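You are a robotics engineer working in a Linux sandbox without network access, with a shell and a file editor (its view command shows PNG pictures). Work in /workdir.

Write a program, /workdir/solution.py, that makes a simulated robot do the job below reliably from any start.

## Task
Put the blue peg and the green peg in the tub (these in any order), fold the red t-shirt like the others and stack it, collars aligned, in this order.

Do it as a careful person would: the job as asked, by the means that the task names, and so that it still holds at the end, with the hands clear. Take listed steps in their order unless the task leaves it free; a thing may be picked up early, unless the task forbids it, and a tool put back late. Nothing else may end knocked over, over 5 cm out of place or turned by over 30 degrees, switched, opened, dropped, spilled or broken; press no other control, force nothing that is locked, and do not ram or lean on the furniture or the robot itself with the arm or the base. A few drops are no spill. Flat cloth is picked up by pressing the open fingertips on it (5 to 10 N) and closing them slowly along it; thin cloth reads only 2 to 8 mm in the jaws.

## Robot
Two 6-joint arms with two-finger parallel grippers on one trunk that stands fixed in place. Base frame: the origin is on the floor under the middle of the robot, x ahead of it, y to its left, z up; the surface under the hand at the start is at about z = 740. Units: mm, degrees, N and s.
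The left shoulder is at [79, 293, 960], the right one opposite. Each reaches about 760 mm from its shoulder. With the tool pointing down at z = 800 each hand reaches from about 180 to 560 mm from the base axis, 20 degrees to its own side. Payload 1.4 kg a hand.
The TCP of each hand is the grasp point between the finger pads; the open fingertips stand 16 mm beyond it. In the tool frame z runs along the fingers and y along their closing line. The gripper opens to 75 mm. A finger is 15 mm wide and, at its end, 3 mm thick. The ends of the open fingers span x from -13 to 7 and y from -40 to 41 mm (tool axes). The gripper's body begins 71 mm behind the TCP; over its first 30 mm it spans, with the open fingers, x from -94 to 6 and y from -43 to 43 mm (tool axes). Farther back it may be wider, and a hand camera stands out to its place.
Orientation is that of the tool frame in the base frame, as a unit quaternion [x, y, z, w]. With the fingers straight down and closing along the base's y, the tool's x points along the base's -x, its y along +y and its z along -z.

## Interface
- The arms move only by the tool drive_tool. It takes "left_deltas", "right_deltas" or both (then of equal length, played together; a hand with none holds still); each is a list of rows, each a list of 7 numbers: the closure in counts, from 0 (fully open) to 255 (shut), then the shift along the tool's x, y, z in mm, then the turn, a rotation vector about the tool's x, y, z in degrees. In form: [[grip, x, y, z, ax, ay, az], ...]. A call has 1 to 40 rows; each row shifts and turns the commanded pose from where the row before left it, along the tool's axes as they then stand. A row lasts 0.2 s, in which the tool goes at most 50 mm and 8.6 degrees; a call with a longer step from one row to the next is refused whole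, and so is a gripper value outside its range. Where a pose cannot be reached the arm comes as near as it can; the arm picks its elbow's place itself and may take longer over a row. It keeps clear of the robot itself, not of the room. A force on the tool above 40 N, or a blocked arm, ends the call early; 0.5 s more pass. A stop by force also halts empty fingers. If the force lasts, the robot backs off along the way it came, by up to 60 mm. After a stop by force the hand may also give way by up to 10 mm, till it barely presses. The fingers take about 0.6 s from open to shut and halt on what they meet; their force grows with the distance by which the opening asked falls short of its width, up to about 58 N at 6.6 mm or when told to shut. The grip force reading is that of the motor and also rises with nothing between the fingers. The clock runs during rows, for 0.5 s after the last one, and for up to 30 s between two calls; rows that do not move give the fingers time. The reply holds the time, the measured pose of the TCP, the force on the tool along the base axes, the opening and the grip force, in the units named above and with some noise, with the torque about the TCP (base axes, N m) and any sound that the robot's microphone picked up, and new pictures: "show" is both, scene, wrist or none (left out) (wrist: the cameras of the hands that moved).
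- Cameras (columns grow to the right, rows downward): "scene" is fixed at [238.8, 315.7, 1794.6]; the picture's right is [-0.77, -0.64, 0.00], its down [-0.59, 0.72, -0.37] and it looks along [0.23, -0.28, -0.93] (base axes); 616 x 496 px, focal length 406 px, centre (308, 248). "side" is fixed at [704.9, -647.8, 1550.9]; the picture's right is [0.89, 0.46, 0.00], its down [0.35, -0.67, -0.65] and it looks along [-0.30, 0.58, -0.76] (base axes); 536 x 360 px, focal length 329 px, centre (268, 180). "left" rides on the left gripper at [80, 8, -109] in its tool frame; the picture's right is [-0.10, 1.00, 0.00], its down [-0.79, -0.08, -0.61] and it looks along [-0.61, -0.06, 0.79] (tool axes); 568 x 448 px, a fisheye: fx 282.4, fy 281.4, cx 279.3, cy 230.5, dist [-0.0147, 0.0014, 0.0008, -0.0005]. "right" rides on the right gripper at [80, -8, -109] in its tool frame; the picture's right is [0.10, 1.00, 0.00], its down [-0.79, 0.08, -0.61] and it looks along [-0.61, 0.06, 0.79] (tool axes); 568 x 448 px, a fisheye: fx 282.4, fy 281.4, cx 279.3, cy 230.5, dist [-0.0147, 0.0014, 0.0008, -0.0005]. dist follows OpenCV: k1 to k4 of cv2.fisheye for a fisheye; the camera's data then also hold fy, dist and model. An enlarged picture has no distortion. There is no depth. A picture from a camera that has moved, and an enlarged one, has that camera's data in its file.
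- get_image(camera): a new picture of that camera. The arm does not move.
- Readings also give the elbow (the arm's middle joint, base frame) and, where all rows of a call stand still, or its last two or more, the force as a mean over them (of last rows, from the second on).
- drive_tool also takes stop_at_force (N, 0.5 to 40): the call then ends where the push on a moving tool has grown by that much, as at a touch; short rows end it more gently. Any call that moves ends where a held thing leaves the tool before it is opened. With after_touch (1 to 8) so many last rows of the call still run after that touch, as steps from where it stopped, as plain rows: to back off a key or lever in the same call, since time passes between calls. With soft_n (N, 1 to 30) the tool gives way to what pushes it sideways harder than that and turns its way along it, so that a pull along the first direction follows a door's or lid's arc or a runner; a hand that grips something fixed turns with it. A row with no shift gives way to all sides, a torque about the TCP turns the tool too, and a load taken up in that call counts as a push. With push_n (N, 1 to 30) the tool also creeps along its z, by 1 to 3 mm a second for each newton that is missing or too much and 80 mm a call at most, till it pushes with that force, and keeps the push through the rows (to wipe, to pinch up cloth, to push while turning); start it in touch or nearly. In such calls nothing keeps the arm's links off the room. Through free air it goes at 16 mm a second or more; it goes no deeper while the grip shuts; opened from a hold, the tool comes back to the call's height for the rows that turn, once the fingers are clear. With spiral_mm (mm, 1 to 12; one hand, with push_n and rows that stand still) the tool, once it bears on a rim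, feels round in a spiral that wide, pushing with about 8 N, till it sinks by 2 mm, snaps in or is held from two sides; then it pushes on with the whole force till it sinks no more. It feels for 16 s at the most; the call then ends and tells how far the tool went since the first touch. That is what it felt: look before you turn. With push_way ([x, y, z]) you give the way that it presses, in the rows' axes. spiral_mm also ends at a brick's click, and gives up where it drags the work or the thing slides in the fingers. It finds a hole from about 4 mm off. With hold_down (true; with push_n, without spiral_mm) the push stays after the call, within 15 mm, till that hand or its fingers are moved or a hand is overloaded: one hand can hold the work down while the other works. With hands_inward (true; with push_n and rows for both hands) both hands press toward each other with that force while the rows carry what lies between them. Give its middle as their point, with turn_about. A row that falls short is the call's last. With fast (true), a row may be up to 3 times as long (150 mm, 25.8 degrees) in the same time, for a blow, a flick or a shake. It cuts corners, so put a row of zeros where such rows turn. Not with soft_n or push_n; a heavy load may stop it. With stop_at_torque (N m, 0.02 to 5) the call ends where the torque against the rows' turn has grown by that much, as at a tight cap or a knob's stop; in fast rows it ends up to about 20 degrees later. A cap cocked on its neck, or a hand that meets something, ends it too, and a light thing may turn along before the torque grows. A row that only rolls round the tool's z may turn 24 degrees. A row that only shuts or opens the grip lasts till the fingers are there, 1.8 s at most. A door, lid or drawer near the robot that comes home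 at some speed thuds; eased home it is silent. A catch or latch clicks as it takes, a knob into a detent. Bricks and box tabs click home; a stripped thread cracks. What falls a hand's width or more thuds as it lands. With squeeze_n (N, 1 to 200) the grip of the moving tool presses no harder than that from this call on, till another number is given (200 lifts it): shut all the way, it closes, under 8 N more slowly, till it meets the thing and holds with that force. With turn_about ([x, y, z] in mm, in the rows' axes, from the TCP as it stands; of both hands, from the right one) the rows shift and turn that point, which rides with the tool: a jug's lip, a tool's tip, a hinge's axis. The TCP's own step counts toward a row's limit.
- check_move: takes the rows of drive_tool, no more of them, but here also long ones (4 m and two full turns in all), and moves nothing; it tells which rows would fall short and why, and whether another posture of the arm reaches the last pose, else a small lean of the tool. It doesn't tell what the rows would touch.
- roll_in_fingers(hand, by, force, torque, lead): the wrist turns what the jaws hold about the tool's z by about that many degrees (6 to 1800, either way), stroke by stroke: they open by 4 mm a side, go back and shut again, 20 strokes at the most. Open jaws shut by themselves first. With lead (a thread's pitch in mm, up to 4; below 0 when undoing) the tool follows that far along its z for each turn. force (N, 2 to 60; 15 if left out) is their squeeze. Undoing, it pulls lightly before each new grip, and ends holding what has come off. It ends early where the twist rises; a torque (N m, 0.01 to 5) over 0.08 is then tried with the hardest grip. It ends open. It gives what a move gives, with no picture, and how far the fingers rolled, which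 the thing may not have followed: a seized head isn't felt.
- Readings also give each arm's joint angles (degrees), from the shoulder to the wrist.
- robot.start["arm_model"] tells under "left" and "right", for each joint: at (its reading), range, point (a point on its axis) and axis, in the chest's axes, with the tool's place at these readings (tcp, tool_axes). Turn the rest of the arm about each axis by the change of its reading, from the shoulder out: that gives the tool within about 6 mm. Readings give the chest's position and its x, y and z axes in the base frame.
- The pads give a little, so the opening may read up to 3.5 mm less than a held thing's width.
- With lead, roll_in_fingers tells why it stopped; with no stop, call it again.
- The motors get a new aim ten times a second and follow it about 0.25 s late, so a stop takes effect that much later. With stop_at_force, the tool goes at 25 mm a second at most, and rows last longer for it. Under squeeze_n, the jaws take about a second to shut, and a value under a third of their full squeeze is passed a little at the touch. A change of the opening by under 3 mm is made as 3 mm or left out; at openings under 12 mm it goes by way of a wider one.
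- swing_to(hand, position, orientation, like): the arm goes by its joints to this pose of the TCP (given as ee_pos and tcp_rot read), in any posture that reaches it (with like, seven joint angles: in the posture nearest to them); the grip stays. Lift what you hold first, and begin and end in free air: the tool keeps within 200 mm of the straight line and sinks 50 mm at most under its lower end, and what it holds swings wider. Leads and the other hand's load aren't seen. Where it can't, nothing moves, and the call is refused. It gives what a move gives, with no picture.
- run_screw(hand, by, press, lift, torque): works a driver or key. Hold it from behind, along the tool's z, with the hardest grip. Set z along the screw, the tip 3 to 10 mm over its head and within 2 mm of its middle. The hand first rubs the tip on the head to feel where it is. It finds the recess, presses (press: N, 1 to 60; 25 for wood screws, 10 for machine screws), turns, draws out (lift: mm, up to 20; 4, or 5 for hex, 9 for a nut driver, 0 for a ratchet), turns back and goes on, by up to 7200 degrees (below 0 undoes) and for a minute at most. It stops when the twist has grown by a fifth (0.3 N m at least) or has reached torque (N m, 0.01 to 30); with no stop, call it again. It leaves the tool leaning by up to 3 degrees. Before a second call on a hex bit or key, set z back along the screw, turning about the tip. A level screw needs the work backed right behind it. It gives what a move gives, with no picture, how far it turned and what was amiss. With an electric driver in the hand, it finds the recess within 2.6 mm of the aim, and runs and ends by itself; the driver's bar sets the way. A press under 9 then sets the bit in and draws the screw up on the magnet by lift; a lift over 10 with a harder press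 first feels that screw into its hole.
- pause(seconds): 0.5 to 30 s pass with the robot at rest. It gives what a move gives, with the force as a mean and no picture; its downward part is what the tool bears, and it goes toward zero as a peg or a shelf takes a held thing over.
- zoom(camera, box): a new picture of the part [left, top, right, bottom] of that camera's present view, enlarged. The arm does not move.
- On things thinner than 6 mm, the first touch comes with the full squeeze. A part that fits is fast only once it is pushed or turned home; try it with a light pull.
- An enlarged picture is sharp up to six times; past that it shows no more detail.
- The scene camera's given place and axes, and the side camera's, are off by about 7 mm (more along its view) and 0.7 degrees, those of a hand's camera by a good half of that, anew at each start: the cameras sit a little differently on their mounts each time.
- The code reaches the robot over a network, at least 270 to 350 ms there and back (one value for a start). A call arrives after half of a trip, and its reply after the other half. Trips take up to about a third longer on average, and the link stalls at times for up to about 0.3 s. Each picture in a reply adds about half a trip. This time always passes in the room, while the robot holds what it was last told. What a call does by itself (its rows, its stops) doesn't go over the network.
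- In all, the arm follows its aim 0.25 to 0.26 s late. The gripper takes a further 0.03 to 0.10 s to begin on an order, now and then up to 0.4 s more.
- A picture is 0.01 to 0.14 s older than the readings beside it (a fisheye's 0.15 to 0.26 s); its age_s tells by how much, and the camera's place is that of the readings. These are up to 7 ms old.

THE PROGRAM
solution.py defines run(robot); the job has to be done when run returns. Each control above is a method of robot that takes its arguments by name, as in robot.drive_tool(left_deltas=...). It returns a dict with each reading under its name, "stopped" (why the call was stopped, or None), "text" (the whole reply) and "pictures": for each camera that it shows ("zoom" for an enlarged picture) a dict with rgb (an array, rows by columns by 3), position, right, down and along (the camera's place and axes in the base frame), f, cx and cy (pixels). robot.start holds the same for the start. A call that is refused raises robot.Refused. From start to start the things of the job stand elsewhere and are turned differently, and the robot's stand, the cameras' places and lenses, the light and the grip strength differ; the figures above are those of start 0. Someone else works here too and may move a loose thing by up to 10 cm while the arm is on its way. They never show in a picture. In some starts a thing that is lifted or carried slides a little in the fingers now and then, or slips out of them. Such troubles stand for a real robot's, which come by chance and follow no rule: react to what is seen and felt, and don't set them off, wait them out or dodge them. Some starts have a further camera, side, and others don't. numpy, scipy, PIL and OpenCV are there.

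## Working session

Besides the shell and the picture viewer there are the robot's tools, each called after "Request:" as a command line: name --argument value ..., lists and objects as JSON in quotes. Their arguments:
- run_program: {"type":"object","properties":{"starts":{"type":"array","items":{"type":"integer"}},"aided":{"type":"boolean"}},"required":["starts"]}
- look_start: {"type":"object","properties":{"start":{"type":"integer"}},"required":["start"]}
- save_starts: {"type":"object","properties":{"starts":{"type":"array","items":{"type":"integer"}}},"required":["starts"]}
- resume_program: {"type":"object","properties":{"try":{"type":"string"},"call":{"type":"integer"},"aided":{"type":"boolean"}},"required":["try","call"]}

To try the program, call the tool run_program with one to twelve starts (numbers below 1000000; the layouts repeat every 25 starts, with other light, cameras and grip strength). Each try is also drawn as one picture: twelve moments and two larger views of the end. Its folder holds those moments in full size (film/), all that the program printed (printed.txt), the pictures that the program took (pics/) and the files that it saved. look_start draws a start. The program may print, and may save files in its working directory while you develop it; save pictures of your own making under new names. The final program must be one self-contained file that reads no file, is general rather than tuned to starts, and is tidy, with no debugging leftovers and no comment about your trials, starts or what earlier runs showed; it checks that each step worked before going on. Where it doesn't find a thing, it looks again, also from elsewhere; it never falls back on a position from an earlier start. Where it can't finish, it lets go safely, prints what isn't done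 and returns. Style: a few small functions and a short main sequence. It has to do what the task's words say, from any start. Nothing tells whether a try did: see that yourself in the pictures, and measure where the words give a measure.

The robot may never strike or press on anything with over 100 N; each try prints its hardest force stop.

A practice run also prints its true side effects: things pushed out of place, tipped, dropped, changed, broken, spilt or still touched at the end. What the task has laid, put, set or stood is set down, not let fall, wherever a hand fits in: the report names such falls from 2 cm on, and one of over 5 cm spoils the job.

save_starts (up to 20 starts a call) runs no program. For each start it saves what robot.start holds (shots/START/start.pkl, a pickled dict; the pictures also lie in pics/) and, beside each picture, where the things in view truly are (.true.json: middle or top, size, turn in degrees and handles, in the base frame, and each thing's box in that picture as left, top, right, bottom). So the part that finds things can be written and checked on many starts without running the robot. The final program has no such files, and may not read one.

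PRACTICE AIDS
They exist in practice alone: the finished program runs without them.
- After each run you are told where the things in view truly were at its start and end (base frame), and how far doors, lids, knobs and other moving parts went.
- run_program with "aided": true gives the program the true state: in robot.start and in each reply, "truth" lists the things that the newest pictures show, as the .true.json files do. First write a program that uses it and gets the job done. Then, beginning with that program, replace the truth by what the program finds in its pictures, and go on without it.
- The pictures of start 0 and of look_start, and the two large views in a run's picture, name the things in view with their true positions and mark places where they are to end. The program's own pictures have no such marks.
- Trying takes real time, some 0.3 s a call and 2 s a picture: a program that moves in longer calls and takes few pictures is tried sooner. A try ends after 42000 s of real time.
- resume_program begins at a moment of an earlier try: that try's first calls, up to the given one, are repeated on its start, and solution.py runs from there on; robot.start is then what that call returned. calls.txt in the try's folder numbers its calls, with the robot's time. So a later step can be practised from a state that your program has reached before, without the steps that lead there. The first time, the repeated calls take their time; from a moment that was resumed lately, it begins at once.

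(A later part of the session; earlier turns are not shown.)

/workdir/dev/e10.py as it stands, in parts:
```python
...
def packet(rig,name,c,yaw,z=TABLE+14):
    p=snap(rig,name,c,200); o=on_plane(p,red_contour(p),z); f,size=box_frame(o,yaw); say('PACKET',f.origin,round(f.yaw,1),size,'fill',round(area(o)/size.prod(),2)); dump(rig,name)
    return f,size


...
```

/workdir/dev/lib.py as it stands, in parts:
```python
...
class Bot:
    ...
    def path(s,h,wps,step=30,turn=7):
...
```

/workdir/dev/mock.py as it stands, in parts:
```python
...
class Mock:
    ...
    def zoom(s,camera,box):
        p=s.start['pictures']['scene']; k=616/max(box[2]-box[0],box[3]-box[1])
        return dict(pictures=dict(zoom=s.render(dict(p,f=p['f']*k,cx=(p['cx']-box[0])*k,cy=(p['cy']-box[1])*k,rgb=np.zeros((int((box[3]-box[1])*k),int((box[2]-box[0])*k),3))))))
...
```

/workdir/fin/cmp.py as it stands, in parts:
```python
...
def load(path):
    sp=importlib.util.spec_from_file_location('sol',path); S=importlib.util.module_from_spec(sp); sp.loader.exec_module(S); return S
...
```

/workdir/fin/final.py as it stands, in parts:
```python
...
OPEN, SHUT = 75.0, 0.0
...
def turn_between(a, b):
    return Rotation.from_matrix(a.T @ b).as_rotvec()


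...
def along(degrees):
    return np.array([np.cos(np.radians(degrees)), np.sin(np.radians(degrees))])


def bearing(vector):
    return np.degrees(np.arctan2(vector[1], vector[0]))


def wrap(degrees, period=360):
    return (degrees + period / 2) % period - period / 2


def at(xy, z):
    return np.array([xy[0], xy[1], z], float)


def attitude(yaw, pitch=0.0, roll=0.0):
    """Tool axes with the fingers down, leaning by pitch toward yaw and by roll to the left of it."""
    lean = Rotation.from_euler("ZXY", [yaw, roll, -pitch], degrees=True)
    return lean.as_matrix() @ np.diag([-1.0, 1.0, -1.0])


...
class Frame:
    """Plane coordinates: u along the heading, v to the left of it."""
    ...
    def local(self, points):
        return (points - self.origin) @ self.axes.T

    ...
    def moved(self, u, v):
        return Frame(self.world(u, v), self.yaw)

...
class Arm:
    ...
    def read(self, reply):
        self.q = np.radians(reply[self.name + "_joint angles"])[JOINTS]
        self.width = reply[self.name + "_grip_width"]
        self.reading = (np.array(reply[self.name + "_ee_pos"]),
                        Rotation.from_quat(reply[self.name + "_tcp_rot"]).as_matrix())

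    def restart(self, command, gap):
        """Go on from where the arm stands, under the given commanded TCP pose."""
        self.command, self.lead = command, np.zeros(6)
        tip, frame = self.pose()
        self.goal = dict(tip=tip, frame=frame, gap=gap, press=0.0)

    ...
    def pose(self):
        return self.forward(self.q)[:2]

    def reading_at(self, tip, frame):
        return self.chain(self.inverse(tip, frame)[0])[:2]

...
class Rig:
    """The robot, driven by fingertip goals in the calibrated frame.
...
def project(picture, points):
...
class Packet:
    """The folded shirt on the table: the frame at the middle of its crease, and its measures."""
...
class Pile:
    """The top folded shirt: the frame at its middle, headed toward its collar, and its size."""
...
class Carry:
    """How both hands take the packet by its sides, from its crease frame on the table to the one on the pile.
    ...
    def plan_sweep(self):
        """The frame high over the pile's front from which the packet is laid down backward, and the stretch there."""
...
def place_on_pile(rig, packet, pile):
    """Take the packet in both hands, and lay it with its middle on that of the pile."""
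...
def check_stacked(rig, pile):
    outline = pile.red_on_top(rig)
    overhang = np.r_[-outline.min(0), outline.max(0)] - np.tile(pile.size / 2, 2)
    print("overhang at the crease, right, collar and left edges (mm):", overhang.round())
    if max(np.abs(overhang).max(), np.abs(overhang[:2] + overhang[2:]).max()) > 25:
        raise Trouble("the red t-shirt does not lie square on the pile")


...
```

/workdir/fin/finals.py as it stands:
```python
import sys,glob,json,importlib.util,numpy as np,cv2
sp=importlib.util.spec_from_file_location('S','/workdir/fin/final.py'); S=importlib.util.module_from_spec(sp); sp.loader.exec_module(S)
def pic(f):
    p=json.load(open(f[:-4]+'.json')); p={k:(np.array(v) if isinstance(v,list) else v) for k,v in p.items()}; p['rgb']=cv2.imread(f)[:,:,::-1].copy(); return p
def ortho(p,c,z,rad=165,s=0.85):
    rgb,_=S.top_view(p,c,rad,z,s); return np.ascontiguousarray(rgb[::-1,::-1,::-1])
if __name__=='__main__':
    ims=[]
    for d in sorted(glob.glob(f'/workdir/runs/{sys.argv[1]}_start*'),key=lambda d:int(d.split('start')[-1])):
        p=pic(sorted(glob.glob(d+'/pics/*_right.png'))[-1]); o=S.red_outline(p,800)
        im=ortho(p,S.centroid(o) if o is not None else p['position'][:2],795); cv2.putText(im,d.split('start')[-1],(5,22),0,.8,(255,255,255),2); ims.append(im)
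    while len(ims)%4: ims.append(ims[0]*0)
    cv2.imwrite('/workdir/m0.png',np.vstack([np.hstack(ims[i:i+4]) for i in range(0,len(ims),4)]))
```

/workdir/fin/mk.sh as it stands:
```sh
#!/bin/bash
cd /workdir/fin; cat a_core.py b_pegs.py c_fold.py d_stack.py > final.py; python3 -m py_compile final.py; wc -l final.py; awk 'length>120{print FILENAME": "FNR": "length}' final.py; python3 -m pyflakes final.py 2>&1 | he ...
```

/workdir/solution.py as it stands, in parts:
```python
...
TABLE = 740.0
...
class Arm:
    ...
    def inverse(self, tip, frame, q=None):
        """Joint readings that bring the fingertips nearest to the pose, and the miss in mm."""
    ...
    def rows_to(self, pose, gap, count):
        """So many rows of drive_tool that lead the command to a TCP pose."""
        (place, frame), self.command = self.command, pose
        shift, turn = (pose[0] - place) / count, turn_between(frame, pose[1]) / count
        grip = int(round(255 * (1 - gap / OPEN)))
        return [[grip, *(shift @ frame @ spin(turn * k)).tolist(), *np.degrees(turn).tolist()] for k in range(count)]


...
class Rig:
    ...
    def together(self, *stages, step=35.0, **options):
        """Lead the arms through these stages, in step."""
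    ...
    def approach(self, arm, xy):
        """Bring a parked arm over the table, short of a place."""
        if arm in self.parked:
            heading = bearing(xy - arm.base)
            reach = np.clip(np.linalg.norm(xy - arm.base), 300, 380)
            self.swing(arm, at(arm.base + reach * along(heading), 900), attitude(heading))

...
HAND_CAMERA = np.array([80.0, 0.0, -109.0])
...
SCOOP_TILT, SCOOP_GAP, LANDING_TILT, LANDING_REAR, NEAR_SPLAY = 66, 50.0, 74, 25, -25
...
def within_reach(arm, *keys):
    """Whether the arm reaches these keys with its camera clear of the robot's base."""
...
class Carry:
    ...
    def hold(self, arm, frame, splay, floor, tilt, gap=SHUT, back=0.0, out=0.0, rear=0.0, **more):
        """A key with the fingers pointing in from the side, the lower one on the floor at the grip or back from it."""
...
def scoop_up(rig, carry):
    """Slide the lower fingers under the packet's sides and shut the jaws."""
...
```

View /workdir/m0.png

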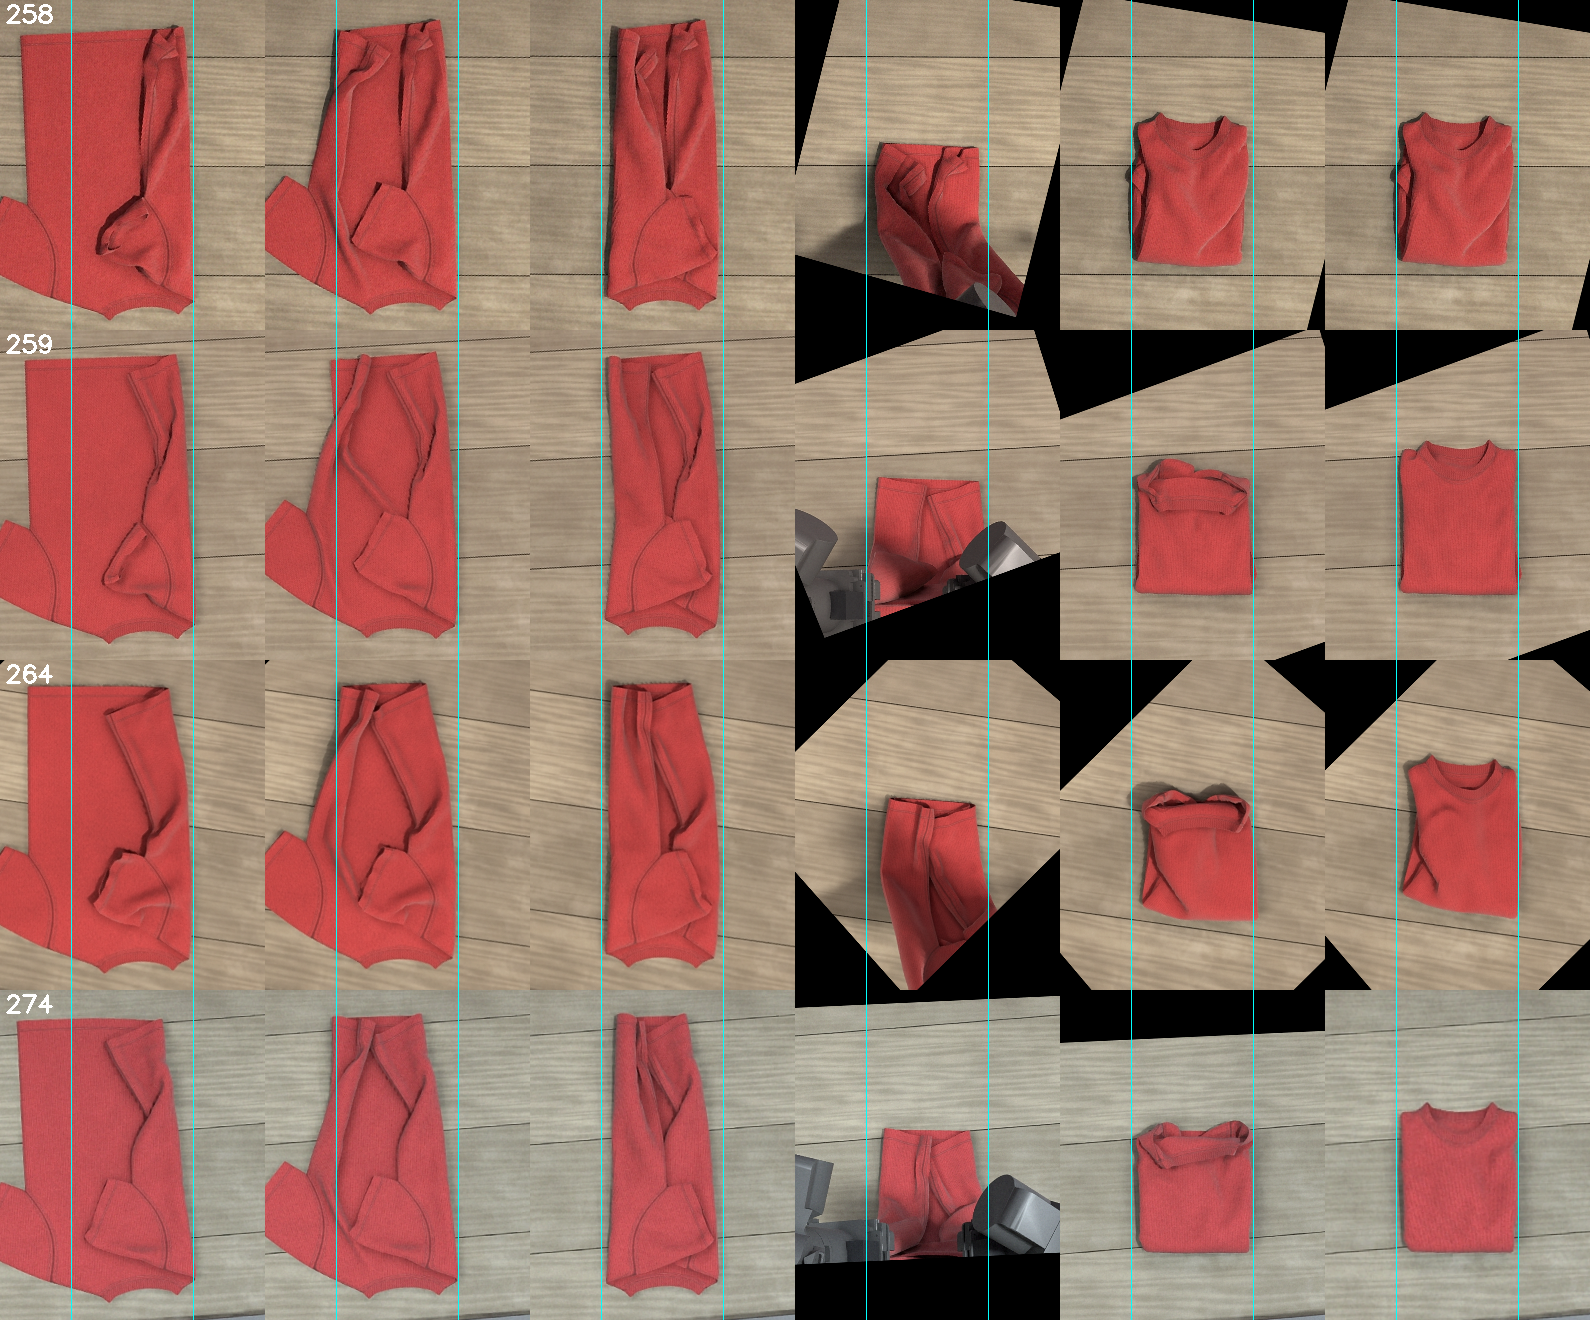

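```bash
cd /workdir/fin; grep -l "restore(" ../dev/*.py ../dev/*.sh | tail -3; cat ../dev/mk.sh; cat ../dev/mock.py | sed -n 1,60p | cut -c1-260; ls ../runs/029_start259/film; python3 - <<'E'
import cv2,glob,numpy as np
ims=[]
for s,k in ((259,166),(258,161)):
    d=f'/workdir/runs/029_start{s}/pics/'
    fs=sorted(glob.glob(d+'*_zoom.png')); im=cv2.imread(fs[-1]); print(fs[-1],im.shape); ims.append(cv2.resize(im,(780,int(780*im.shape[0]/im.shape[1]))))
h=max(i.shape[0] for i in ims); cv2.imwrite('/workdir/m0.png',np.hstack([np.pad(i,((0,h-i.shape[0]),(0,0),(0,0))) for i in ims]))
E
```

```text
../dev/build_019.py
../dev/dbg.py
../dev/e13.py
#!/bin/bash
cd /workdir/dev; cat core.py "$@" > ../solution.py; python3 -m py_compile ../solution.py; date
import sys,os,pickle,json,importlib.util,traceback,copy
import numpy as np,cv2
from scipy.spatial.transform import Rotation
def load_solution():
    sp=importlib.util.spec_from_file_location('sol','/workdir/solution.py'); S=importlib.util.module_from_spec(sp); sp.loader.exec_module(S); return S
FLAT=np.array([(0,55),(22,125),(35,165),(111,256),(199,200),(185,164),(443,163)],float)
def side_poly(stage):
    return [FLAT,np.array([(0,55),(22,125),(100,196),(160,232),(220,170),(280,105),(340,88),(443,80)]),np.array([(0,55),(22,96),(160,90),(443,79)])][stage]
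YEL=np.array([(100,0),(112,50),(92,92),(-110,85)],float); YEL=np.r_[YEL,YEL[:0:-1]*[1,-1]]
class Mock:
    class Refused(Exception): pass
    def __init__(s,S,n,shirt=None,pile=None):
        s.S=S; s.start=pickle.load(open(f'/workdir/shots/{n}/start.pkl','rb')); s.arms={k:S.Arm(k,s.start) for k in S.SIDE}
        s.cmd={k:a.reading for k,a in s.arms.items()}; s.w=dict(left=75.,right=75.); s.t=0; s.shirt=shirt; s.pile=pile; s.stage={1:0,-1:0}; s.poly=None; s.warn=set(); s.cache={}
        s.mount={}
        for k,a in s.arms.items():
            p=s.start['pictures'][k]; t,R=a.reading; s.mount[k]=(R.T@(p['position']-t),{x:R.T@np.array(p[x]) for x in('right','down','along')})
    def polygon(s):
        if s.poly is not None: return s.poly
        return s.shirt.origin+np.r_[[[12,0]],side_poly(s.stage[1]),side_poly(s.stage[-1])[::-1]*[1,-1]]@s.shirt.axes
    def render(s,p):
        S=s.S; im=np.zeros(p['rgb'].shape,np.uint8); im[:]=(140,128,112)
        for poly,z,c in ((s.pile.origin+YEL@s.pile.axes,774,(220,190,60)),(s.polygon(),getattr(s,'z',744),(170,55,60))):
            d=np.concatenate([np.linspace(a,b,30) for a,b in zip(poly,np.roll(poly,-1,0))]); cv2.fillPoly(im,[np.clip(S.project(p,np.c_[d,np.full(len(d),z)]),-5000,5000).round().astype(np.int32)],c)
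        return dict(p,rgb=im)
    def reply(s,show=None,hands=()):
        r=dict(stopped=None,text='',time_s=s.t,pictures={})
        for k,a in s.arms.items():
            t,R=a.chain(a.q)[:2]; j=np.zeros(7); j[s.S.JOINTS]=np.degrees(a.q)
            r.update({k+'_joint angles':j,k+'_grip_width':s.w[k],k+'_ee_pos':t,k+'_tcp_rot':Rotation.from_matrix(R).as_quat(),k+'_wrist_force':[0,0,0]})
            if show and k in hands: r['pictures'][k]=s.render(dict(s.start['pictures'][k],position=t+R@s.mount[k][0],**{x:R@v for x,v in s.mount[k][1].items()}))
        return r
    def goto(s,k,t,R,seed):
        a=s.arms[k]; s.cmd[k]=(t,R); a.q,miss=a.inverse(t+R@s.S.FINGERTIP,R,a.q if seed else None); tip=t+R@s.S.FINGERTIP; cam=tip+R@[80,0,-125]
        who=[f.name for f in traceback.extract_stack() if f.filename.endswith('solution.py') and f.name not in('play','move','_logged','together','peek','swing')][-2:]
        if miss>2: s.warn.add(f'{k} miss {who}')
        if abs(cam[1])<450 and cam[0]<184 and cam[2]<885: s.warn.add(f'{k} camera {who}')
        if abs(tip[1])<450 and tip[2]<850 and tip[0]<170+60*abs(R[0,1])**.5: s.warn.add(f'{k} tip {who}')
    def drive_tool(s,left_deltas=None,right_deltas=None,show=None,**o):
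        hands=[]
        for k,rows in (('left',left_deltas),('right',right_deltas)):
            if not rows: continue
            hands.append(k); assert len(rows)<=40
            for g,*d in rows:
                assert np.linalg.norm(d[:3])<=50 and np.linalg.norm(d[3:])<=8.6 and 0<=g<=255
                t,R=s.cmd[k]; s.goto(k,t+R@d[:3],R@s.S.spin(np.radians(d[3:])),True); s.w[k]=max(7,75*(1-g/255))
        s.t+=0.8+0.2*len(left_deltas or right_deltas); return s.reply(show,hands)
    def pause(s,seconds): return s.reply()
    def swing_to(s,hand,position,orientation):
        s.goto(hand,np.array(position),Rotation.from_quat(orientation).as_matrix(),False); s.t+=2; return s.reply()
    def zoom(s,camera,box):
        p=s.start['pictures']['scene']; k=616/max(box[2]-box[0],box[3]-box[1])
        return dict(pictures=dict(zoom=s.render(dict(p,f=p['f']*k,cx=(p['cx']-box[0])*k,cy=(p['cy']-box[1])*k,rgb=np.zeros((int((box[3]-box[1])*k),int((box[2]-box[0])*k),3))))))
def trial(n,shirt,pile):
    S=load_solution(); S.FRICTION_LAG*=0; S.LAG_PER_REACH*=0; S.STEADY_SAG*=0; S.STIFFNESS*=1e6
    m=Mock(S,n,S.Frame(shirt[:2],shirt[2]),S.Frame(pile[:2],pile[2])); log=[]
    S.say=lambda *a: log.append(' '.join(map(str,a))); S.truth=S.say_picture=S.dump=S.side_view=lambda *a,**k:None
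    if hasattr(S,'_move'): S.Rig.move=S._move
    def after(name,fn):
        f=getattr(S,name)
00_0s.png
01_24s.png
02_49s.png
03_67s.png
04_95s.png
05_122s.png
06_159s.png
07_199s.png
08_247s.png
09_294s.png
10_370s.png
11_448s.png
/workdir/runs/029_start259/pics/204_zoom.png (496, 616, 3)
/workdir/runs/029_start258/pics/198_zoom.png (496, 616, 3)
```

View /workdir/m0.png

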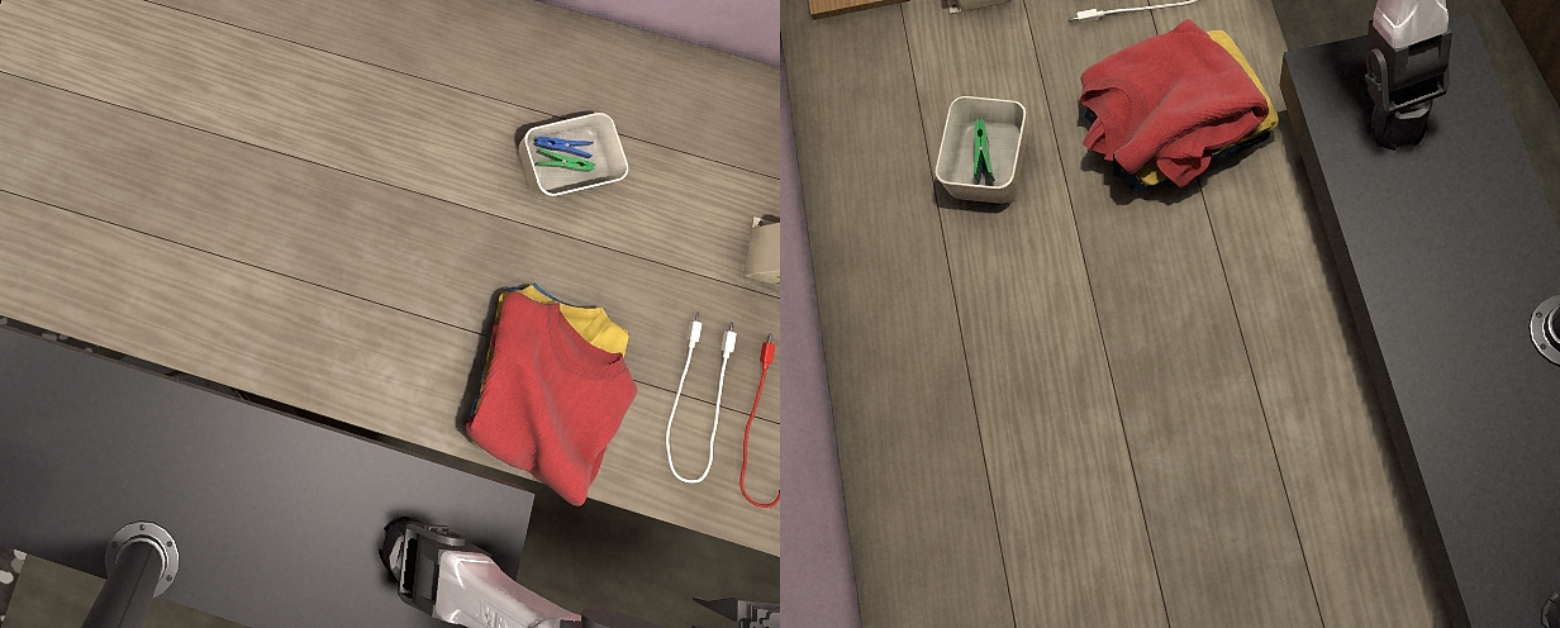

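```bash
cd /workdir/fin; cat > harness.py <<'E'


# ---- development harness
import pickle, base64, sys, traceback
np.set_printoptions(precision=0, suppress=True, linewidth=200)
def say(*a):
    with open('log.txt', 'a') as f: print(*a, file=f)
WATCH = set()
_play = Rig.play
def _logged(self, rows, options):
    f = sys._getframe(1)
    while f.f_code.co_name in ('together', 'peek', 'move'): f = f.f_back
    tag = f.f_code.co_name
    goals = {arm: arm.goal for arm in rows}
    try:
        return _play(self, rows, options)
    finally:
        r = self.last
        odd = [l for l in r['text'].split('\n') if not l.startswith(('time_s', 'left_', 'right_', 'chest', 'left joints', 'right joints'))]
        if odd: say('TEXT', odd)
        for arm, g in goals.items():
            tip, fr = arm.pose()
            say(f"{r['time_s']:6.1f}", tag, arm.name[0], 'goal', g['tip'], 'off', tip - g['tip'], 'rot', np.degrees(turn_between(g['frame'], fr)), 'F', np.array(r[arm.name + '_wrist_force']), 'w', arm.width, 'q', np.degrees(arm.q), r['stopped'] or '')
        if tag in WATCH: snap(self, np.mean([a.goal['tip'] for a in self.arms], 0) if len(rows) > 1 else list(rows)[0].goal['tip'], tag)
Rig.play = _logged
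_take = Rig.take
def _kept(self, reply):
    if 'text' in reply: self.last = reply
    return _take(self, reply)
Rig.take = _kept
COUNT = [0]
def snap(rig, c, tag, rad=210):
    ims = []
    for name, p in rig.cameras.items():
        px = project(p, np.array([at(np.array(c[:2]) + rad * along(a), z) for a in range(0, 360, 30) for z in (760, max(800, c[2]))]))
        size = np.array(p['rgb'].shape[1::-1]); box = np.r_[np.clip(px.min(0), 0, size - 20), np.clip(px.max(0), 20, size)]
        im = rig.robot.zoom(camera=name, box=[int(b) for b in box])['pictures']['zoom']['rgb']
        cv2.imwrite(f'w{COUNT[0]:02d}_{name}_{tag}.png', im[:, :, ::-1])
    COUNT[0] += 1
def dump(rig, name, **more):
    start = dict(rig.robot.start); start['pictures'] = {k: dict(p, rgb=p['rgb'].shape) for k, p in start['pictures'].items()}
    pickle.dump(dict(scene_error=rig.scene_error, start=start, arms=[(a.joint_error, a.camera_error, a.command, a.goal['gap']) for a in rig.arms], **more), open(name + '.pkl', 'wb'))
def restore(robot, blob):
    st = pickle.loads(base64.b64decode(blob)); now = robot.start
    start = {**st['start'], **{k: v for k, v in now.items() if k != 'pictures'}}
    start['pictures'] = {k: dict(p, rgb=np.zeros(p['rgb'], np.uint8)) for k, p in st['start']['pictures'].items()}
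    robot.start = start
    rig = Rig(robot); rig.scene_error = st['scene_error']
    rig.cameras = {k: p for k, p in start['pictures'].items() if k in ('scene', 'side')}
    for a, (j, c, _, _) in zip(rig.arms, st['arms']):
        a.joint_error, a.camera_error = j, c
        a.restart(a.reading_at(at(a.base + 300 * along(80 * a.side), 960), attitude(80 * a.side)), 26.0 if a.width < 50 else OPEN)
    rig.parked = set(rig.arms)
    return rig, st
E
cat > mkres.py <<'E'
import sys,pickle,base64,os,json,numpy as np,cv2
d=f'/workdir/runs/{sys.argv[1]}'
if os.path.exists(d+'/folded.pkl'): st=pickle.load(open(d+'/folded.pkl','rb'))
else:
    st=pickle.load(open(d+'/state.pkl' if os.path.exists(d+'/state.pkl') else '/workdir/runs/029_start264/state.pkl','rb')); st.pop('scene'); st['start']['pictures']={}
    if not os.path.exists(d+'/state.pkl'): st['scene_error']*=0; st['arms']=[(a*0,b*0,c,e) for a,b,c,e in st['arms']]
    for k in ('scene','side'):
        if os.path.exists(f'{d}/pics/000_{k}.json'):
            p=json.load(open(f'{d}/pics/000_{k}.json')); p={a:(np.array(v) if isinstance(v,list) else v) for a,v in p.items()}; p['rgb']=cv2.imread(f'{d}/pics/000_{k}.png').shape; st['start']['pictures'][k]=p
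open('/workdir/solution.py','w').write(open('/workdir/fin/final.py').read()+open('/workdir/fin/harness.py').read()+f'BLOB={base64.b64encode(pickle.dumps(st))!r}\n'+open(sys.argv[2]).read())
print(list(st['start']['pictures']))
E
cat > b_stack.py <<'E'
def run(robot):
    rig, st = restore(robot, BLOB)
    WATCH.update({'scoop_up', 'carry_over', 'lay_off', 'retreat'})
    try:
        pile = Pile(rig); packet = Packet(rig, Frame([380, 0], 0))
        say('pile', pile.frame.origin, pile.frame.yaw, 'packet', packet.frame.origin, packet.frame.yaw, packet.length, packet.width)
        _init = Carry.__init__
        def init(self, *a):
            _init(self, *a); say('carry u', self.u, 'release', self.release.origin, 'goal', self.goal.origin, 'splays', list(self.first_splay.values()), list(self.last_splay.values()), 'over', self.plan_sweep()[0].origin)
        Carry.__init__ = init
        place_on_pile(rig, packet, pile)
        check_stacked(rig, pile)
    except Exception: print(traceback.format_exc()[-500:])
E
python3 mkres.py 029_start259 b_stack.py; python3 -m py_compile ../solution.py
```

```text
['scene', 'side']
```

Request:
resume_program --try "029_start259" --call 143

```text
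start 259: the program ran to its end; ended at 395 s after 45 calls; force stops 0; side effects: none; picture: runs/030_start259/film.png
truly, at the start (base frame, mm): blue peg middle [570.0, 273.0, 747.0], turned -163.0 degrees; peg tub top [615.0, -415.0, 744.0], turned -60.0 degrees; green peg middle [419.0, 371.0, 747.0], turned 84.0 degrees; red t-shirt middle [446.0, 11.0, 742.0], its own corners (two of the hem, then the upper outer ends) [[680.0, 174.0, 742.0], [675.0, -159.0, 742.0], [327.0, -239.0, 743.0], [335.0, 265.0, 743.0]], the middle of its top edge [243.0, 14.0, 742.0], 100% lying open; black key stem middle [370.0, 795.0, 764.0], turned -90.0 degrees; brass contact rail middle [435.0, 777.0, 755.0], turned -90.0 degrees; black key stem middle [370.0, 830.0, 764.0], turned -90.0 degrees; black key stem middle [370.0, 865.0, 764.0], turned -90.0 degrees; black key stem middle [370.0, 900.0, 764.0], turned -90.0 degrees; folded yellow t-shirt middle [311.0, -453.0, 771.0], turned -92.0 degrees
truly, at the end (base frame, mm): blue peg middle [634.0, -406.0, 751.0], turned 97.0 degrees; peg tub top [615.0, -415.0, 744.0], turned -60.0 degrees; green peg middle [610.0, -415.0, 751.0], turned -85.0 degrees; red t-shirt middle [298.0, -443.0, 798.0], its own corners (two of the hem, then the upper outer ends) [[352.0, -420.0, 789.0], [340.0, -453.0, 794.0], [346.0, -401.0, 809.0], [363.0, -385.0, 787.0]], the middle of its top edge [416.0, -451.0, 783.0], 28% lying open; white test lead middle [312.0, -664.0, 743.0]; folded yellow t-shirt middle [311.0, -451.0, 771.0], turned -91.0 degrees; folded blue t-shirt middle [321.0, -461.0, 750.0], turned -94.0 degrees; red test lead middle [312.0, -766.0, 743.0]; black key stem middle [370.0, 795.0, 764.0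], turned -90.0 degrees; white test plug middle [430.0, -640.0, 746.0], turned -90.0 degrees; black key stem middle [370.0, 830.0, 764.0], turned -90.0 degrees; white test plug middle [430.0, -688.0, 746.0], turned -90.0 degrees; black key stem middle [370.0, 865.0, 764.0], turned -90.0 degrees; brass contact rail middle [435.0, 777.0, 755.0], turned -90.0 degrees; red test plug middle [430.0, -742.0, 746.0], turned -90.0 degrees; black key stem middle [370.0, 900.0, 764.0], turned -90.0 degrees
overhang at the crease, right, collar and left edges (mm): [ 5. -0.  0. 12.]
```

```bash
cd /workdir/fin; cp final.py ../solution.py; cat ../runs/030_start259/log.txt | cut -c1-200; cat > wsheet.py <<'E'
import sys,glob,cv2,numpy as np
fs=sorted(glob.glob(f'/workdir/runs/{sys.argv[1]}/w*_{sys.argv[2]}_*.png'))[int(sys.argv[3]) if len(sys.argv)>3 else 0:][:12]; ims=[]
for f in fs:
    im=cv2.imread(f); k=400/im.shape[1]; im=cv2.resize(im,None,fx=k,fy=k,interpolation=cv2.INTER_AREA); cv2.putText(im,f.split('/')[-1][:-4],(3,14),0,.5,(255,255,255),1); ims.append(im)
while len(ims)%4: ims.append(ims[0]*0)
cv2.imwrite('/workdir/m0.png',np.vstack([np.hstack(ims[i:i+4]) for i in range(0,len(ims),4)]))
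E
python3 wsheet.py 030_start259 side 2
```

```text
 330.9 view_from_above r goal [ 313. -451.  990.] off [-1.  2. -0.] rot [0. 0. 0.] F [ 0. -1. -3.] w 75.0 q [-37.  10.  87.  85.  91.  54.] 
pile [ 314. -453.] -0.5613157392849146 packet [293.  10.] -2.4316445857112896 237.20808499808868 174.12197203809836
carry u 75 release [ 206. -448.] goal [ 201. -456.] splays [0, -25] [0, -25] over [ 306. -449.]
 342.2 scoop_up l goal [373. 108. 856.] off [-1.  0.  0.] rot [-0. -0.  0.] F [-1.  1.  1.] w 50.4 q [  4.  35. 111.  31.  25.   5.] 
 342.2 scoop_up r goal [340. -94. 856.] off [-1. -0. -0.] rot [-0. -0. -0.] F [-1. -1.  3.] w 48.9 q [  9.  18. 157. -46.  44.  63.] 
 345.2 touch_down l goal [373. 108. 766.] off [-2.  1. -0.] rot [ 0.  0. -1.] F [-5.  2.  9.] w 50.1 q [  4.  51. 111.  16.  25.   6.] 
 345.2 touch_down r goal [340. -94. 766.] off [-0. -0. -2.] rot [1. 0. 1.] F [-2. -2.  9.] w 48.6 q [  9.  49. 152. -71.  44.  62.] 
 348.8 scoop_up l goal [370.  47. 766.] off [2. 3. 0.] rot [ 0. -0. -1.] F [ 4.  2. -0.] w 50.4 q [ 13.  50. 116.  -8.  27.  28.] 
 348.8 scoop_up r goal [371. -34. 764.] off [3. 0. 3.] rot [-0. -0.  0.] F [-3. -1.  3.] w 48.9 q [ 20.  50. 143. -70.  53.  71.] 
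 352.4 scoop_up l goal [370.  55. 748.] off [-1. -2.  3.] rot [ 0.  0. -0.] F [-3. -2.  2.] w 9.0 q [ 13.  53. 114.  -7.  26.  24.] 
 352.4 scoop_up r goal [367. -41. 746.] off [5. 4. 7.] rot [-1. -0. -2.] F [-1. -0.  5.] w 6.3 q [ 19.  55. 142. -75.  52.  70.] 
 361.1 carry_over r goal [ 383. -491.  938.] off [2. 3. 1.] rot [-2. -1.  1.] F [-7.  4. -3.] w 6.0 q [-32.  36.  64.  84.  84.  -5.] 
 361.1 carry_over l goal [ 382. -400.  945.] off [-3. -1. -5.] rot [-1.  1.  0.] F [-3.  2.  1.] w 8.7 q [ 58.  86.  25. -13.  70. 113.] 
 367.3 carry_over r goal [ 282. -493.  809.] off [-2.  4. -2.] rot [-0.  1.  1.] F [ 3. -5. -2.] w 5.7 q [-56.  47.  90.  74.  59. -35.] 
 367.3 carry_over l goal [ 282. -400.  812.] off [-1.  0. -0.] rot [ 0.  1. -1.] F [  4. -10.  -5.] w 8.7 q [ 62.  91.  32. -13.  61.  91.] 
 369.8 lay_off l goal [ 282. -400.  810.] off [-0.  0. -2.] rot [ 0.  0. -1.] F [  6. -12.  -5.] w 8.4 q [ 63.  88.  37. -15.  64.  83.] 
 374.1 lay_off l goal [ 281. -350.  818.] off [-2. -0. -7.] rot [-1.  0. -0.] F [ 2. -8. -5.] w 25.8 q [ 61.  73.  67. -30.  62.  82.] 
 376.4 lay_off r goal [ 278. -501.  807.] off [-0.  3. -2.] rot [-0.  1.  1.] F [1. 0. 1.] w 5.7 q [-58.  45.  92.  71.  57. -38.] 
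 380.7 lay_off r goal [ 280. -548.  813.] off [ 2. -0.  1.] rot [ 0. -0. -0.] F [-2.  7.  2.] w 25.5 q [-61.  55.  72.  84.  57. -44.] 
 383.1 retreat l goal [ 281. -350.  885.] off [-1. -1. -1.] rot [0. 0. 0.] F [ 4. -8. -3.] w 25.8 q [ 61.  63.  70. -23.  62.  81.] 
 383.1 retreat r goal [ 214. -473.  885.] off [1. 2. 0.] rot [-0. -0. -0.] F [ 3. -3. -0.] w 25.5 q [-65.  29. 101.  84.  59. -48.] 
 392.8 view_from_above r goal [ 313. -451.  990.] off [-1.  3. -0.] rot [ 0.  1. -0.] F [ 1. -1. -2.] w 74.7 q [-37.  11.  87.  85.  91.  54.] 
```

View /workdir/m0.png

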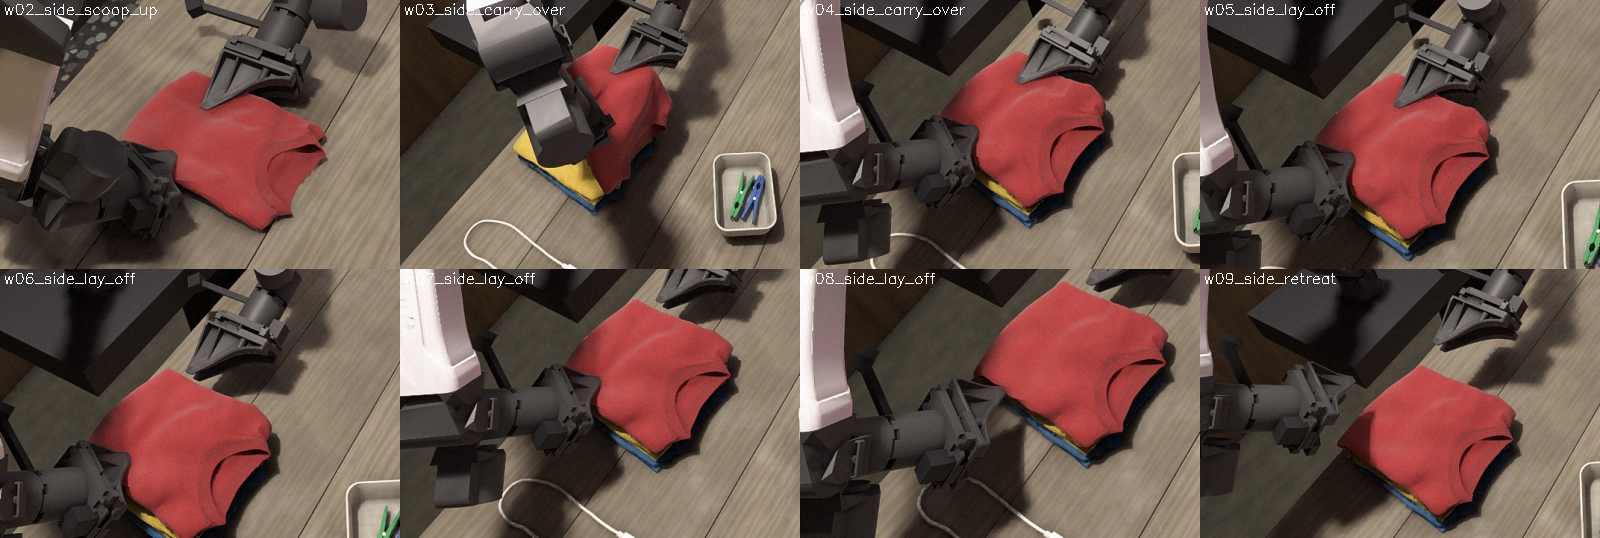

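Request:
save_starts --starts '[13,14,15,16,17,18,19,20,21,22,23,24]'

```text
shots/13: start.pkl, pics/000_scene.true.json, pics/000_right.true.json, pics/000_left.true.json, pics/000_side.true.json
shots/14: start.pkl, pics/000_scene.true.json, pics/000_right.true.json, pics/000_left.true.json, pics/000_side.true.json
shots/15: start.pkl, pics/000_scene.true.json, pics/000_right.true.json, pics/000_left.true.json, pics/000_side.true.json
shots/16: start.pkl, pics/000_scene.true.json, pics/000_right.true.json, pics/000_left.true.json, pics/000_side.true.json
shots/17: start.pkl, pics/000_scene.true.json, pics/000_right.true.json, pics/000_left.true.json, pics/000_side.true.json
shots/18: start.pkl, pics/000_scene.true.json, pics/000_right.true.json, pics/000_left.true.json, pics/000_side.true.json
shots/19: start.pkl, pics/000_scene.true.json, pics/000_right.true.json, pics/000_left.true.json, pics/000_side.true.json
shots/20: start.pkl, pics/000_scene.true.json, pics/000_right.true.json, pics/000_left.true.json, pics/000_side.true.json
shots/21: start.pkl, pics/000_scene.true.json, pics/000_right.true.json, pics/000_left.true.json, pics/000_side.true.json
shots/22: start.pkl, pics/000_scene.true.json, pics/000_right.true.json, pics/000_left.true.json, pics/000_side.true.json
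shots/23: start.pkl, pics/000_scene.true.json, pics/000_right.true.json, pics/000_left.true.json, pics/000_side.true.json
shots/24: start.pkl, pics/000_scene.true.json, pics/000_right.true.json, pics/000_left.true.json, pics/000_side.true.json
```

```bash
cd /workdir/fin; grep -n "^PILES" ../dev/mock.py | cut -c1-400; grep -h "TEXT" ../runs/02[0-7]_*/log.txt | cut -c1-330 | sed 's/^\[ *[0-9]*\]//' | sort | uniq -c | sort -rn | head -12
```

```text
80:PILES=[(339,-402,4),(276,-421,-1),(298,-392,3),(355,-392,20),(289,-352,10),(272,-333,-2),(347,-464,-20),(319,-392,0),(291,-449,12),(311,-453,-2),(342,-431,6),(327,-391,11),(290,-488,23)]
```

```bash
cd /workdir/fin; cat > lay.py <<'E'
import json,pickle,glob,numpy as np
from finals import S
def things(n):
    T={}
    for f in glob.glob(f'/workdir/shots/{n}/pics/*.true.json'): T.update({t['name']:t for t in json.load(open(f))['things']})
    return T
from cmp import PILES as P0
PILES=list(P0)
for n in range(13,25):
    t=things(n).get('folded yellow t-shirt'); PILES.append((*t['centre'][:2],S.wrap(t['yaw']+90,180)) if t else None)
class R: pass
def rig(n=0):
    r=R(); r.start=pickle.load(open(f'/workdir/shots/{n}/start.pkl','rb')); return S.Rig(r)
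def shirt(n):
    T=things(n)['red t-shirt']; nk=np.array(T['neck'][:2]); h=np.array(T['own_corners'])[:2,:2].mean(0); return S.Frame((nk[0]-12,nk[1]),S.bearing(h-nk))
def plan(g,n,length=235,dx=0):
    s=shirt(n); pk=R(); pk.frame=S.Frame((S.COLLAR_X+abs(s.yaw),s.origin[1]),s.yaw).moved(72+dx,0); pk.width=178
    pile=S.Frame(PILES[n][:2],PILES[n][2]); crease=pile.moved(6-length/2,-4)
    c=S.Carry(g,pk,crease.moved(np.clip(S.CREASE_LEAST_X-crease.origin[0],0,7),0)); return c,pile,crease
if __name__=='__main__':
    np.set_printoptions(precision=0,suppress=True); g=rig()
    for n in range(25):
        if PILES[n] is None: print(n,None); continue
        c,pile,crease=plan(g,n); o,st=c.plan_sweep()
        print(n,PILES[n],'u',c.u,'goal',crease.local(c.goal.origin),'release',crease.local(c.release.origin),'over',crease.local(o.origin),st,'splay',list(c.first_splay.values()),list(c.last_splay.values()),'packet',c.packet.origin,round(c.packet.yaw))
E
python3 lay.py; grep -l "out of reach" ../runs/*/log.txt ../runs/*/printed.txt | head; grep -h "out of reach" ../runs/*/log.txt ../runs/*/printed.txt | cut -c1-400 | tail -8
```

```text
0 (339, -402, 4) u 75 goal [0. 0.] release [0. 0.] over [105.   0.] 0.5 splay [0, -25] [0, -25] packet [280.  16.] -1
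1 (276, -421, -1) u 75 goal [2. 0.] release [6. 8.] over [106.   8.] 0.5 splay [-10, -25] [-10, -25] packet [283. -44.] 4
2 (298, -392, 3) u 75 goal [0. 0.] release [0. 0.] over [105.   0.] 0.5 splay [-10, -25] [-10, -25] packet [286. -26.] 7
3 (355, -392, 20) u 75 goal [0. 0.] release [0. 0.] over [105.   0.] 0 splay [-5, -25] [-5, -25] packet [282. -31.] 4
4 (289, -352, 10) u 75 goal [0. 0.] release [0. 0.] over [105.  -0.] 0 splay [-20, -25] [-25, -25] packet [284.  84.] 5
5 (272, -333, -2) u 75 goal [ 6. -0.] release [10.  8.] over [110.   8.] 0 splay [-10, -25] [-10, -25] packet [283.  93.] 4
6 (347, -464, -20) u 75 goal [0. 0.] release [0. 0.] over [105.  70.] 1 splay [25, -25] [35, -25] packet [280.  18.] 1
7 (319, -392, 0) u 75 goal [0. 0.] release [0. 0.] over [105.   0.] 0.5 splay [0, -25] [0, -25] packet [281.  48.] 3
8 (291, -449, 12) u 80 goal [0. 0.] release [ 8. 16.] over [100.  16.] 0.5 splay [-20, -25] [-20, -25] packet [282. -13.] 4
9 (311, -453, -2) u 75 goal [0. 0.] release [0. 0.] over [105.   0.] 1 splay [5, -25] [5, -25] packet [280.  13.] -1
10 (342, -431, 6) u 75 goal [0. 0.] release [0. 0.] over [105.   0.] 0.5 splay [0, -25] [0, -25] packet [285.  -4.] 7
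11 (327, -391, 11) u 75 goal [0. 0.] release [0. 0.] over [105.  -0.] 0 splay [-5, -25] [-5, -25] packet [282.  29.] 3
12 (290, -488, 23) u 80 goal [10.  0.] release [38. 56.] over [99. 56.] 0 splay [-25, -25] [-30, -25] packet [280. -74.] 1
13 (329.0, -399.0, 14.0) u 75 goal [0. 0.] release [0. 0.] over [105.   0.] 0 splay [-10, -25] [-10, -25] packet [282.  -2.] 3
14 (308.0, -305.0, -16.0) u 75 goal [0. 0.] release [0. 0.] over [105.  -0.] 0.5 splay [0, -25] [0, -25] packet [288. 118.] 10
15 (341.0, -475.0, -13.0) u 75 goal [0. 0.] release [0. 0.] over [105.  50.] 1 splay [25, -25] [30, -25] packet [280. -47.] 1
16 (337.0, -460.0, 14.0) u 75 goal [0. 0.] release [5. 8.] over [105.   8.] 0.5 splay [-5, -25] [-5, -25] packet [286. -83.] 7
17 (386.0, -397.0, -2.0) u 75 goal [0. 0.] release [0. 0.] over [105.  10.] 1 splay [0, -25] [0, -25] packet [282.  48.] 3
18 (355.0, -360.0, -18.0) u 75 goal [0. 0.] release [0. 0.] over [105.  20.] 1 splay [5, -25] [5, -25] packet [283.  72.] 4
19 (299.0, -457.0, 17.0) u 80 goal [ 5. -0.] release [17. 24.] over [100.  24.] 0.5 splay [-20, -25] [-20, -25] packet [286. -86.] 8
20 (280.0, -342.0, -3.0) u 75 goal [0. 0.] release [0. 0.] over [105.  -0.] 0 splay [-10, -25] [-10, -25] packet [288.  70.] 10
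21 (354.0, -241.0, -4.0) u 75 goal [0. 0.] release [0. 0.] over [105.  -0.] 0 splay [0, -25] [0, -25] packet [281. 130.] 3
22 (369.0, -374.0, -4.0) u 75 goal [0. 0.] release [0. 0.] over [105.  -0.] 1 splay [0, -25] [0, -25] packet [286.   5.] 8
23 (332.0, -420.0, -11.0) u 75 goal [0. 0.] release [0. 0.] over [105.  20.] 1 splay [5, -25] [5, -25] packet [287. -27.] 9
24 (287.0, -355.0, -9.0) u 75 goal [0. 0.] release [0. 0.] over [105.   0.] 0.5 splay [0, -25] [0, -25] packet [280. 103.] -1
../runs/006_start2/log.txt
../runs/006_start77/log.txt
[  127] TEXT ['right hand out of reach, approached as far as the arm can: row 1 (row 1: the arm would meet the other arm; short by 18.0 mm and 2.0 degrees)']
[  128] TEXT ['left hand out of reach, approached as far as the arm can: row 1 (row 1: the arm would meet the other arm; short by 4.0 mm and 0.0 degrees)', 'right hand out of reach, approached as far as the arm can: row 1 (row 1: the arm would meet the other arm; short by 21.0 mm and 2.0 degrees)']
```

```bash
cd /workdir/fin; cat > b_probe.py <<'E'
def probe(rig, arm, keys):
    keep = arm.command; rows = []
    for key in keys:
        rows += arm.rows_to(arm.reading_at(key['tip'], key['frame']), 50.0, 1)
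    arm.command = keep
    text = rig.robot.check_move(**{arm.name + '_deltas': rows})['text']
    return ' | '.join(l for l in text.split('\n') if not l.startswith(('time_s', 'left_', 'right_', 'chest', 'left joints', 'right joints')))[:330]
def run(robot):
    rig, st = restore(robot, BLOB)
    try:
        pile = Pile(rig); packet = Packet(rig, Frame([380, 90], 0))
        say('pile', pile.frame.origin, pile.frame.yaw, 'packet', packet.frame.origin, packet.frame.yaw, packet.length, packet.width)
        carry = Carry(rig, packet, pile.frame.moved(-111, -4)); say('splays', list(carry.first_splay.values()))
        for arm in rig.arms:
            key = carry.hold(arm, carry.packet, carry.first_splay[arm], TABLE, SCOOP_TILT, SCOOP_GAP, 181)
            rig.approach(arm, key['tip'][:2] + [50, 0])
        rig.together({arm: carry.hold(arm, carry.packet, s, TABLE + 90, SCOOP_TILT, SCOOP_GAP, 61) for arm, s in carry.first_splay.items()})
        for arm in rig.arms:
            for dx in (10, 0, -10, -20, -30):
                for splay in ((-25, -15, -5) if arm.side < 0 else (-15, 0, 15)):
                    keys = [carry.hold(arm, carry.packet.moved(dx, 0), splay, TABLE + h, SCOOP_TILT, SCOOP_GAP, b) for h, b in ((90, 61), (-4, 61), (-4, 30), (-4, 0))]
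                    cam = [(lambda p: p[0] + p[1] @ HAND_CAMERA)(arm.reading_at(k['tip'], k['frame'])) for k in keys[1::2]]
                    say(arm.name, dx, splay, within_reach(arm, *keys), *[np.degrees(arm.inverse(k['tip'], k['frame'])[0]) for k in keys[1::2]], *cam, probe(rig, arm, keys))
        scoop_up(rig, carry)
    except Exception: print(traceback.format_exc()[-500:])
E
python3 mkres.py 029_start274 b_probe.py; python3 -m py_compile ../solution.py; python3 - <<'E'
import pickle,numpy as np
s=pickle.load(open('/workdir/shots/0/start.pkl','rb')); print(s['arm_model']['left']['range'],s['arm_model']['right']['range'])
E
```

```text
['scene', 'side']
[[-148.0, 173.0], [-88.0, 118.0], [0.0, 0.0], [2.0, 175.0], [-88.0, 88.0], [2.0, 178.0], [-118.0, 118.0]] [[-148.0, 173.0], [-88.0, 118.0], [0.0, 0.0], [2.0, 175.0], [-88.0, 88.0], [2.0, 178.0], [-118.0, 118.0]]
```

Request:
resume_program --try "029_start274" --call 143

```text
start 274: the program ran to its end; ended at 392 s after 44 calls; force stops 0; side effects: red tee is still touched; picture: runs/032_start274/film.png
truly, at the start (base frame, mm): blue peg middle [250.0, 436.0, 747.0], turned 176.0 degrees; peg tub top [609.0, -269.0, 744.0], turned -85.0 degrees; green peg middle [409.0, 460.0, 747.0], turned -31.0 degrees; red t-shirt middle [420.0, 102.0, 742.0], its own corners (two of the hem, then the upper outer ends) [[653.0, 266.0, 742.0], [650.0, -67.0, 742.0], [302.0, -149.0, 743.0], [308.0, 356.0, 743.0]], the middle of its top edge [217.0, 104.0, 742.0], 100% lying open; black key stem middle [320.0, 895.0, 764.0], turned -90.0 degrees; brass contact rail middle [385.0, 877.0, 755.0], turned -90.0 degrees; black key stem middle [320.0, 930.0, 764.0], turned -90.0 degrees;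 black key stem middle [320.0, 965.0, 764.0], turned -90.0 degrees; folded yellow t-shirt middle [287.0, -355.0, 771.0], turned -99.0 degrees; black key stem middle [320.0, 1000.0, 764.0], turned -90.0 degrees; folded blue t-shirt middle [296.0, -370.0, 750.0], turned -101.0 degrees
truly, at the end (base frame, mm): blue peg middle [627.0, -263.0, 751.0], turned -102.0 degrees; peg tub top [609.0, -269.0, 744.0], turned -85.0 degrees; green peg middle [621.0, -268.0, 766.0], turned 95.0 degrees; red t-shirt middle [377.0, 97.0, 754.0], its own corners (two of the hem, then the upper outer ends) [[449.0, 91.0, 756.0], [429.0, 98.0, 750.0], [403.0, 137.0, 759.0], [425.0, 177.0, 744.0]], the middle of its top edge [491.0, 84.0, 742.0], 27% lying open; folded yellow t-shirt middle [287.0, -355.0, 771.0], turned -99.0 degrees; folded blue t-shirt middle [296.0, -370.0, 750.0], turned -101.0 degrees; tub middle [609.0, -269.0, 765.0], turned -85.0 degrees
Traceback (most recent call last):
  File "solution.py", line 1421, in run
    scoop_up(rig, carry)
    ~~~~~~~~^^^^^^^^^^^^
  File "solution.py", line 1248, in scoop_up
    check_packet_held(rig)
    ~~~~~~~~~~~~~~~~~^^^^^
  File "solution.py", line 1232, in check_packet_held
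    raise Trouble("the folded t-shirt is not in both hands")
<run_path>.Trouble: the folded t-shirt is not in both hands
```

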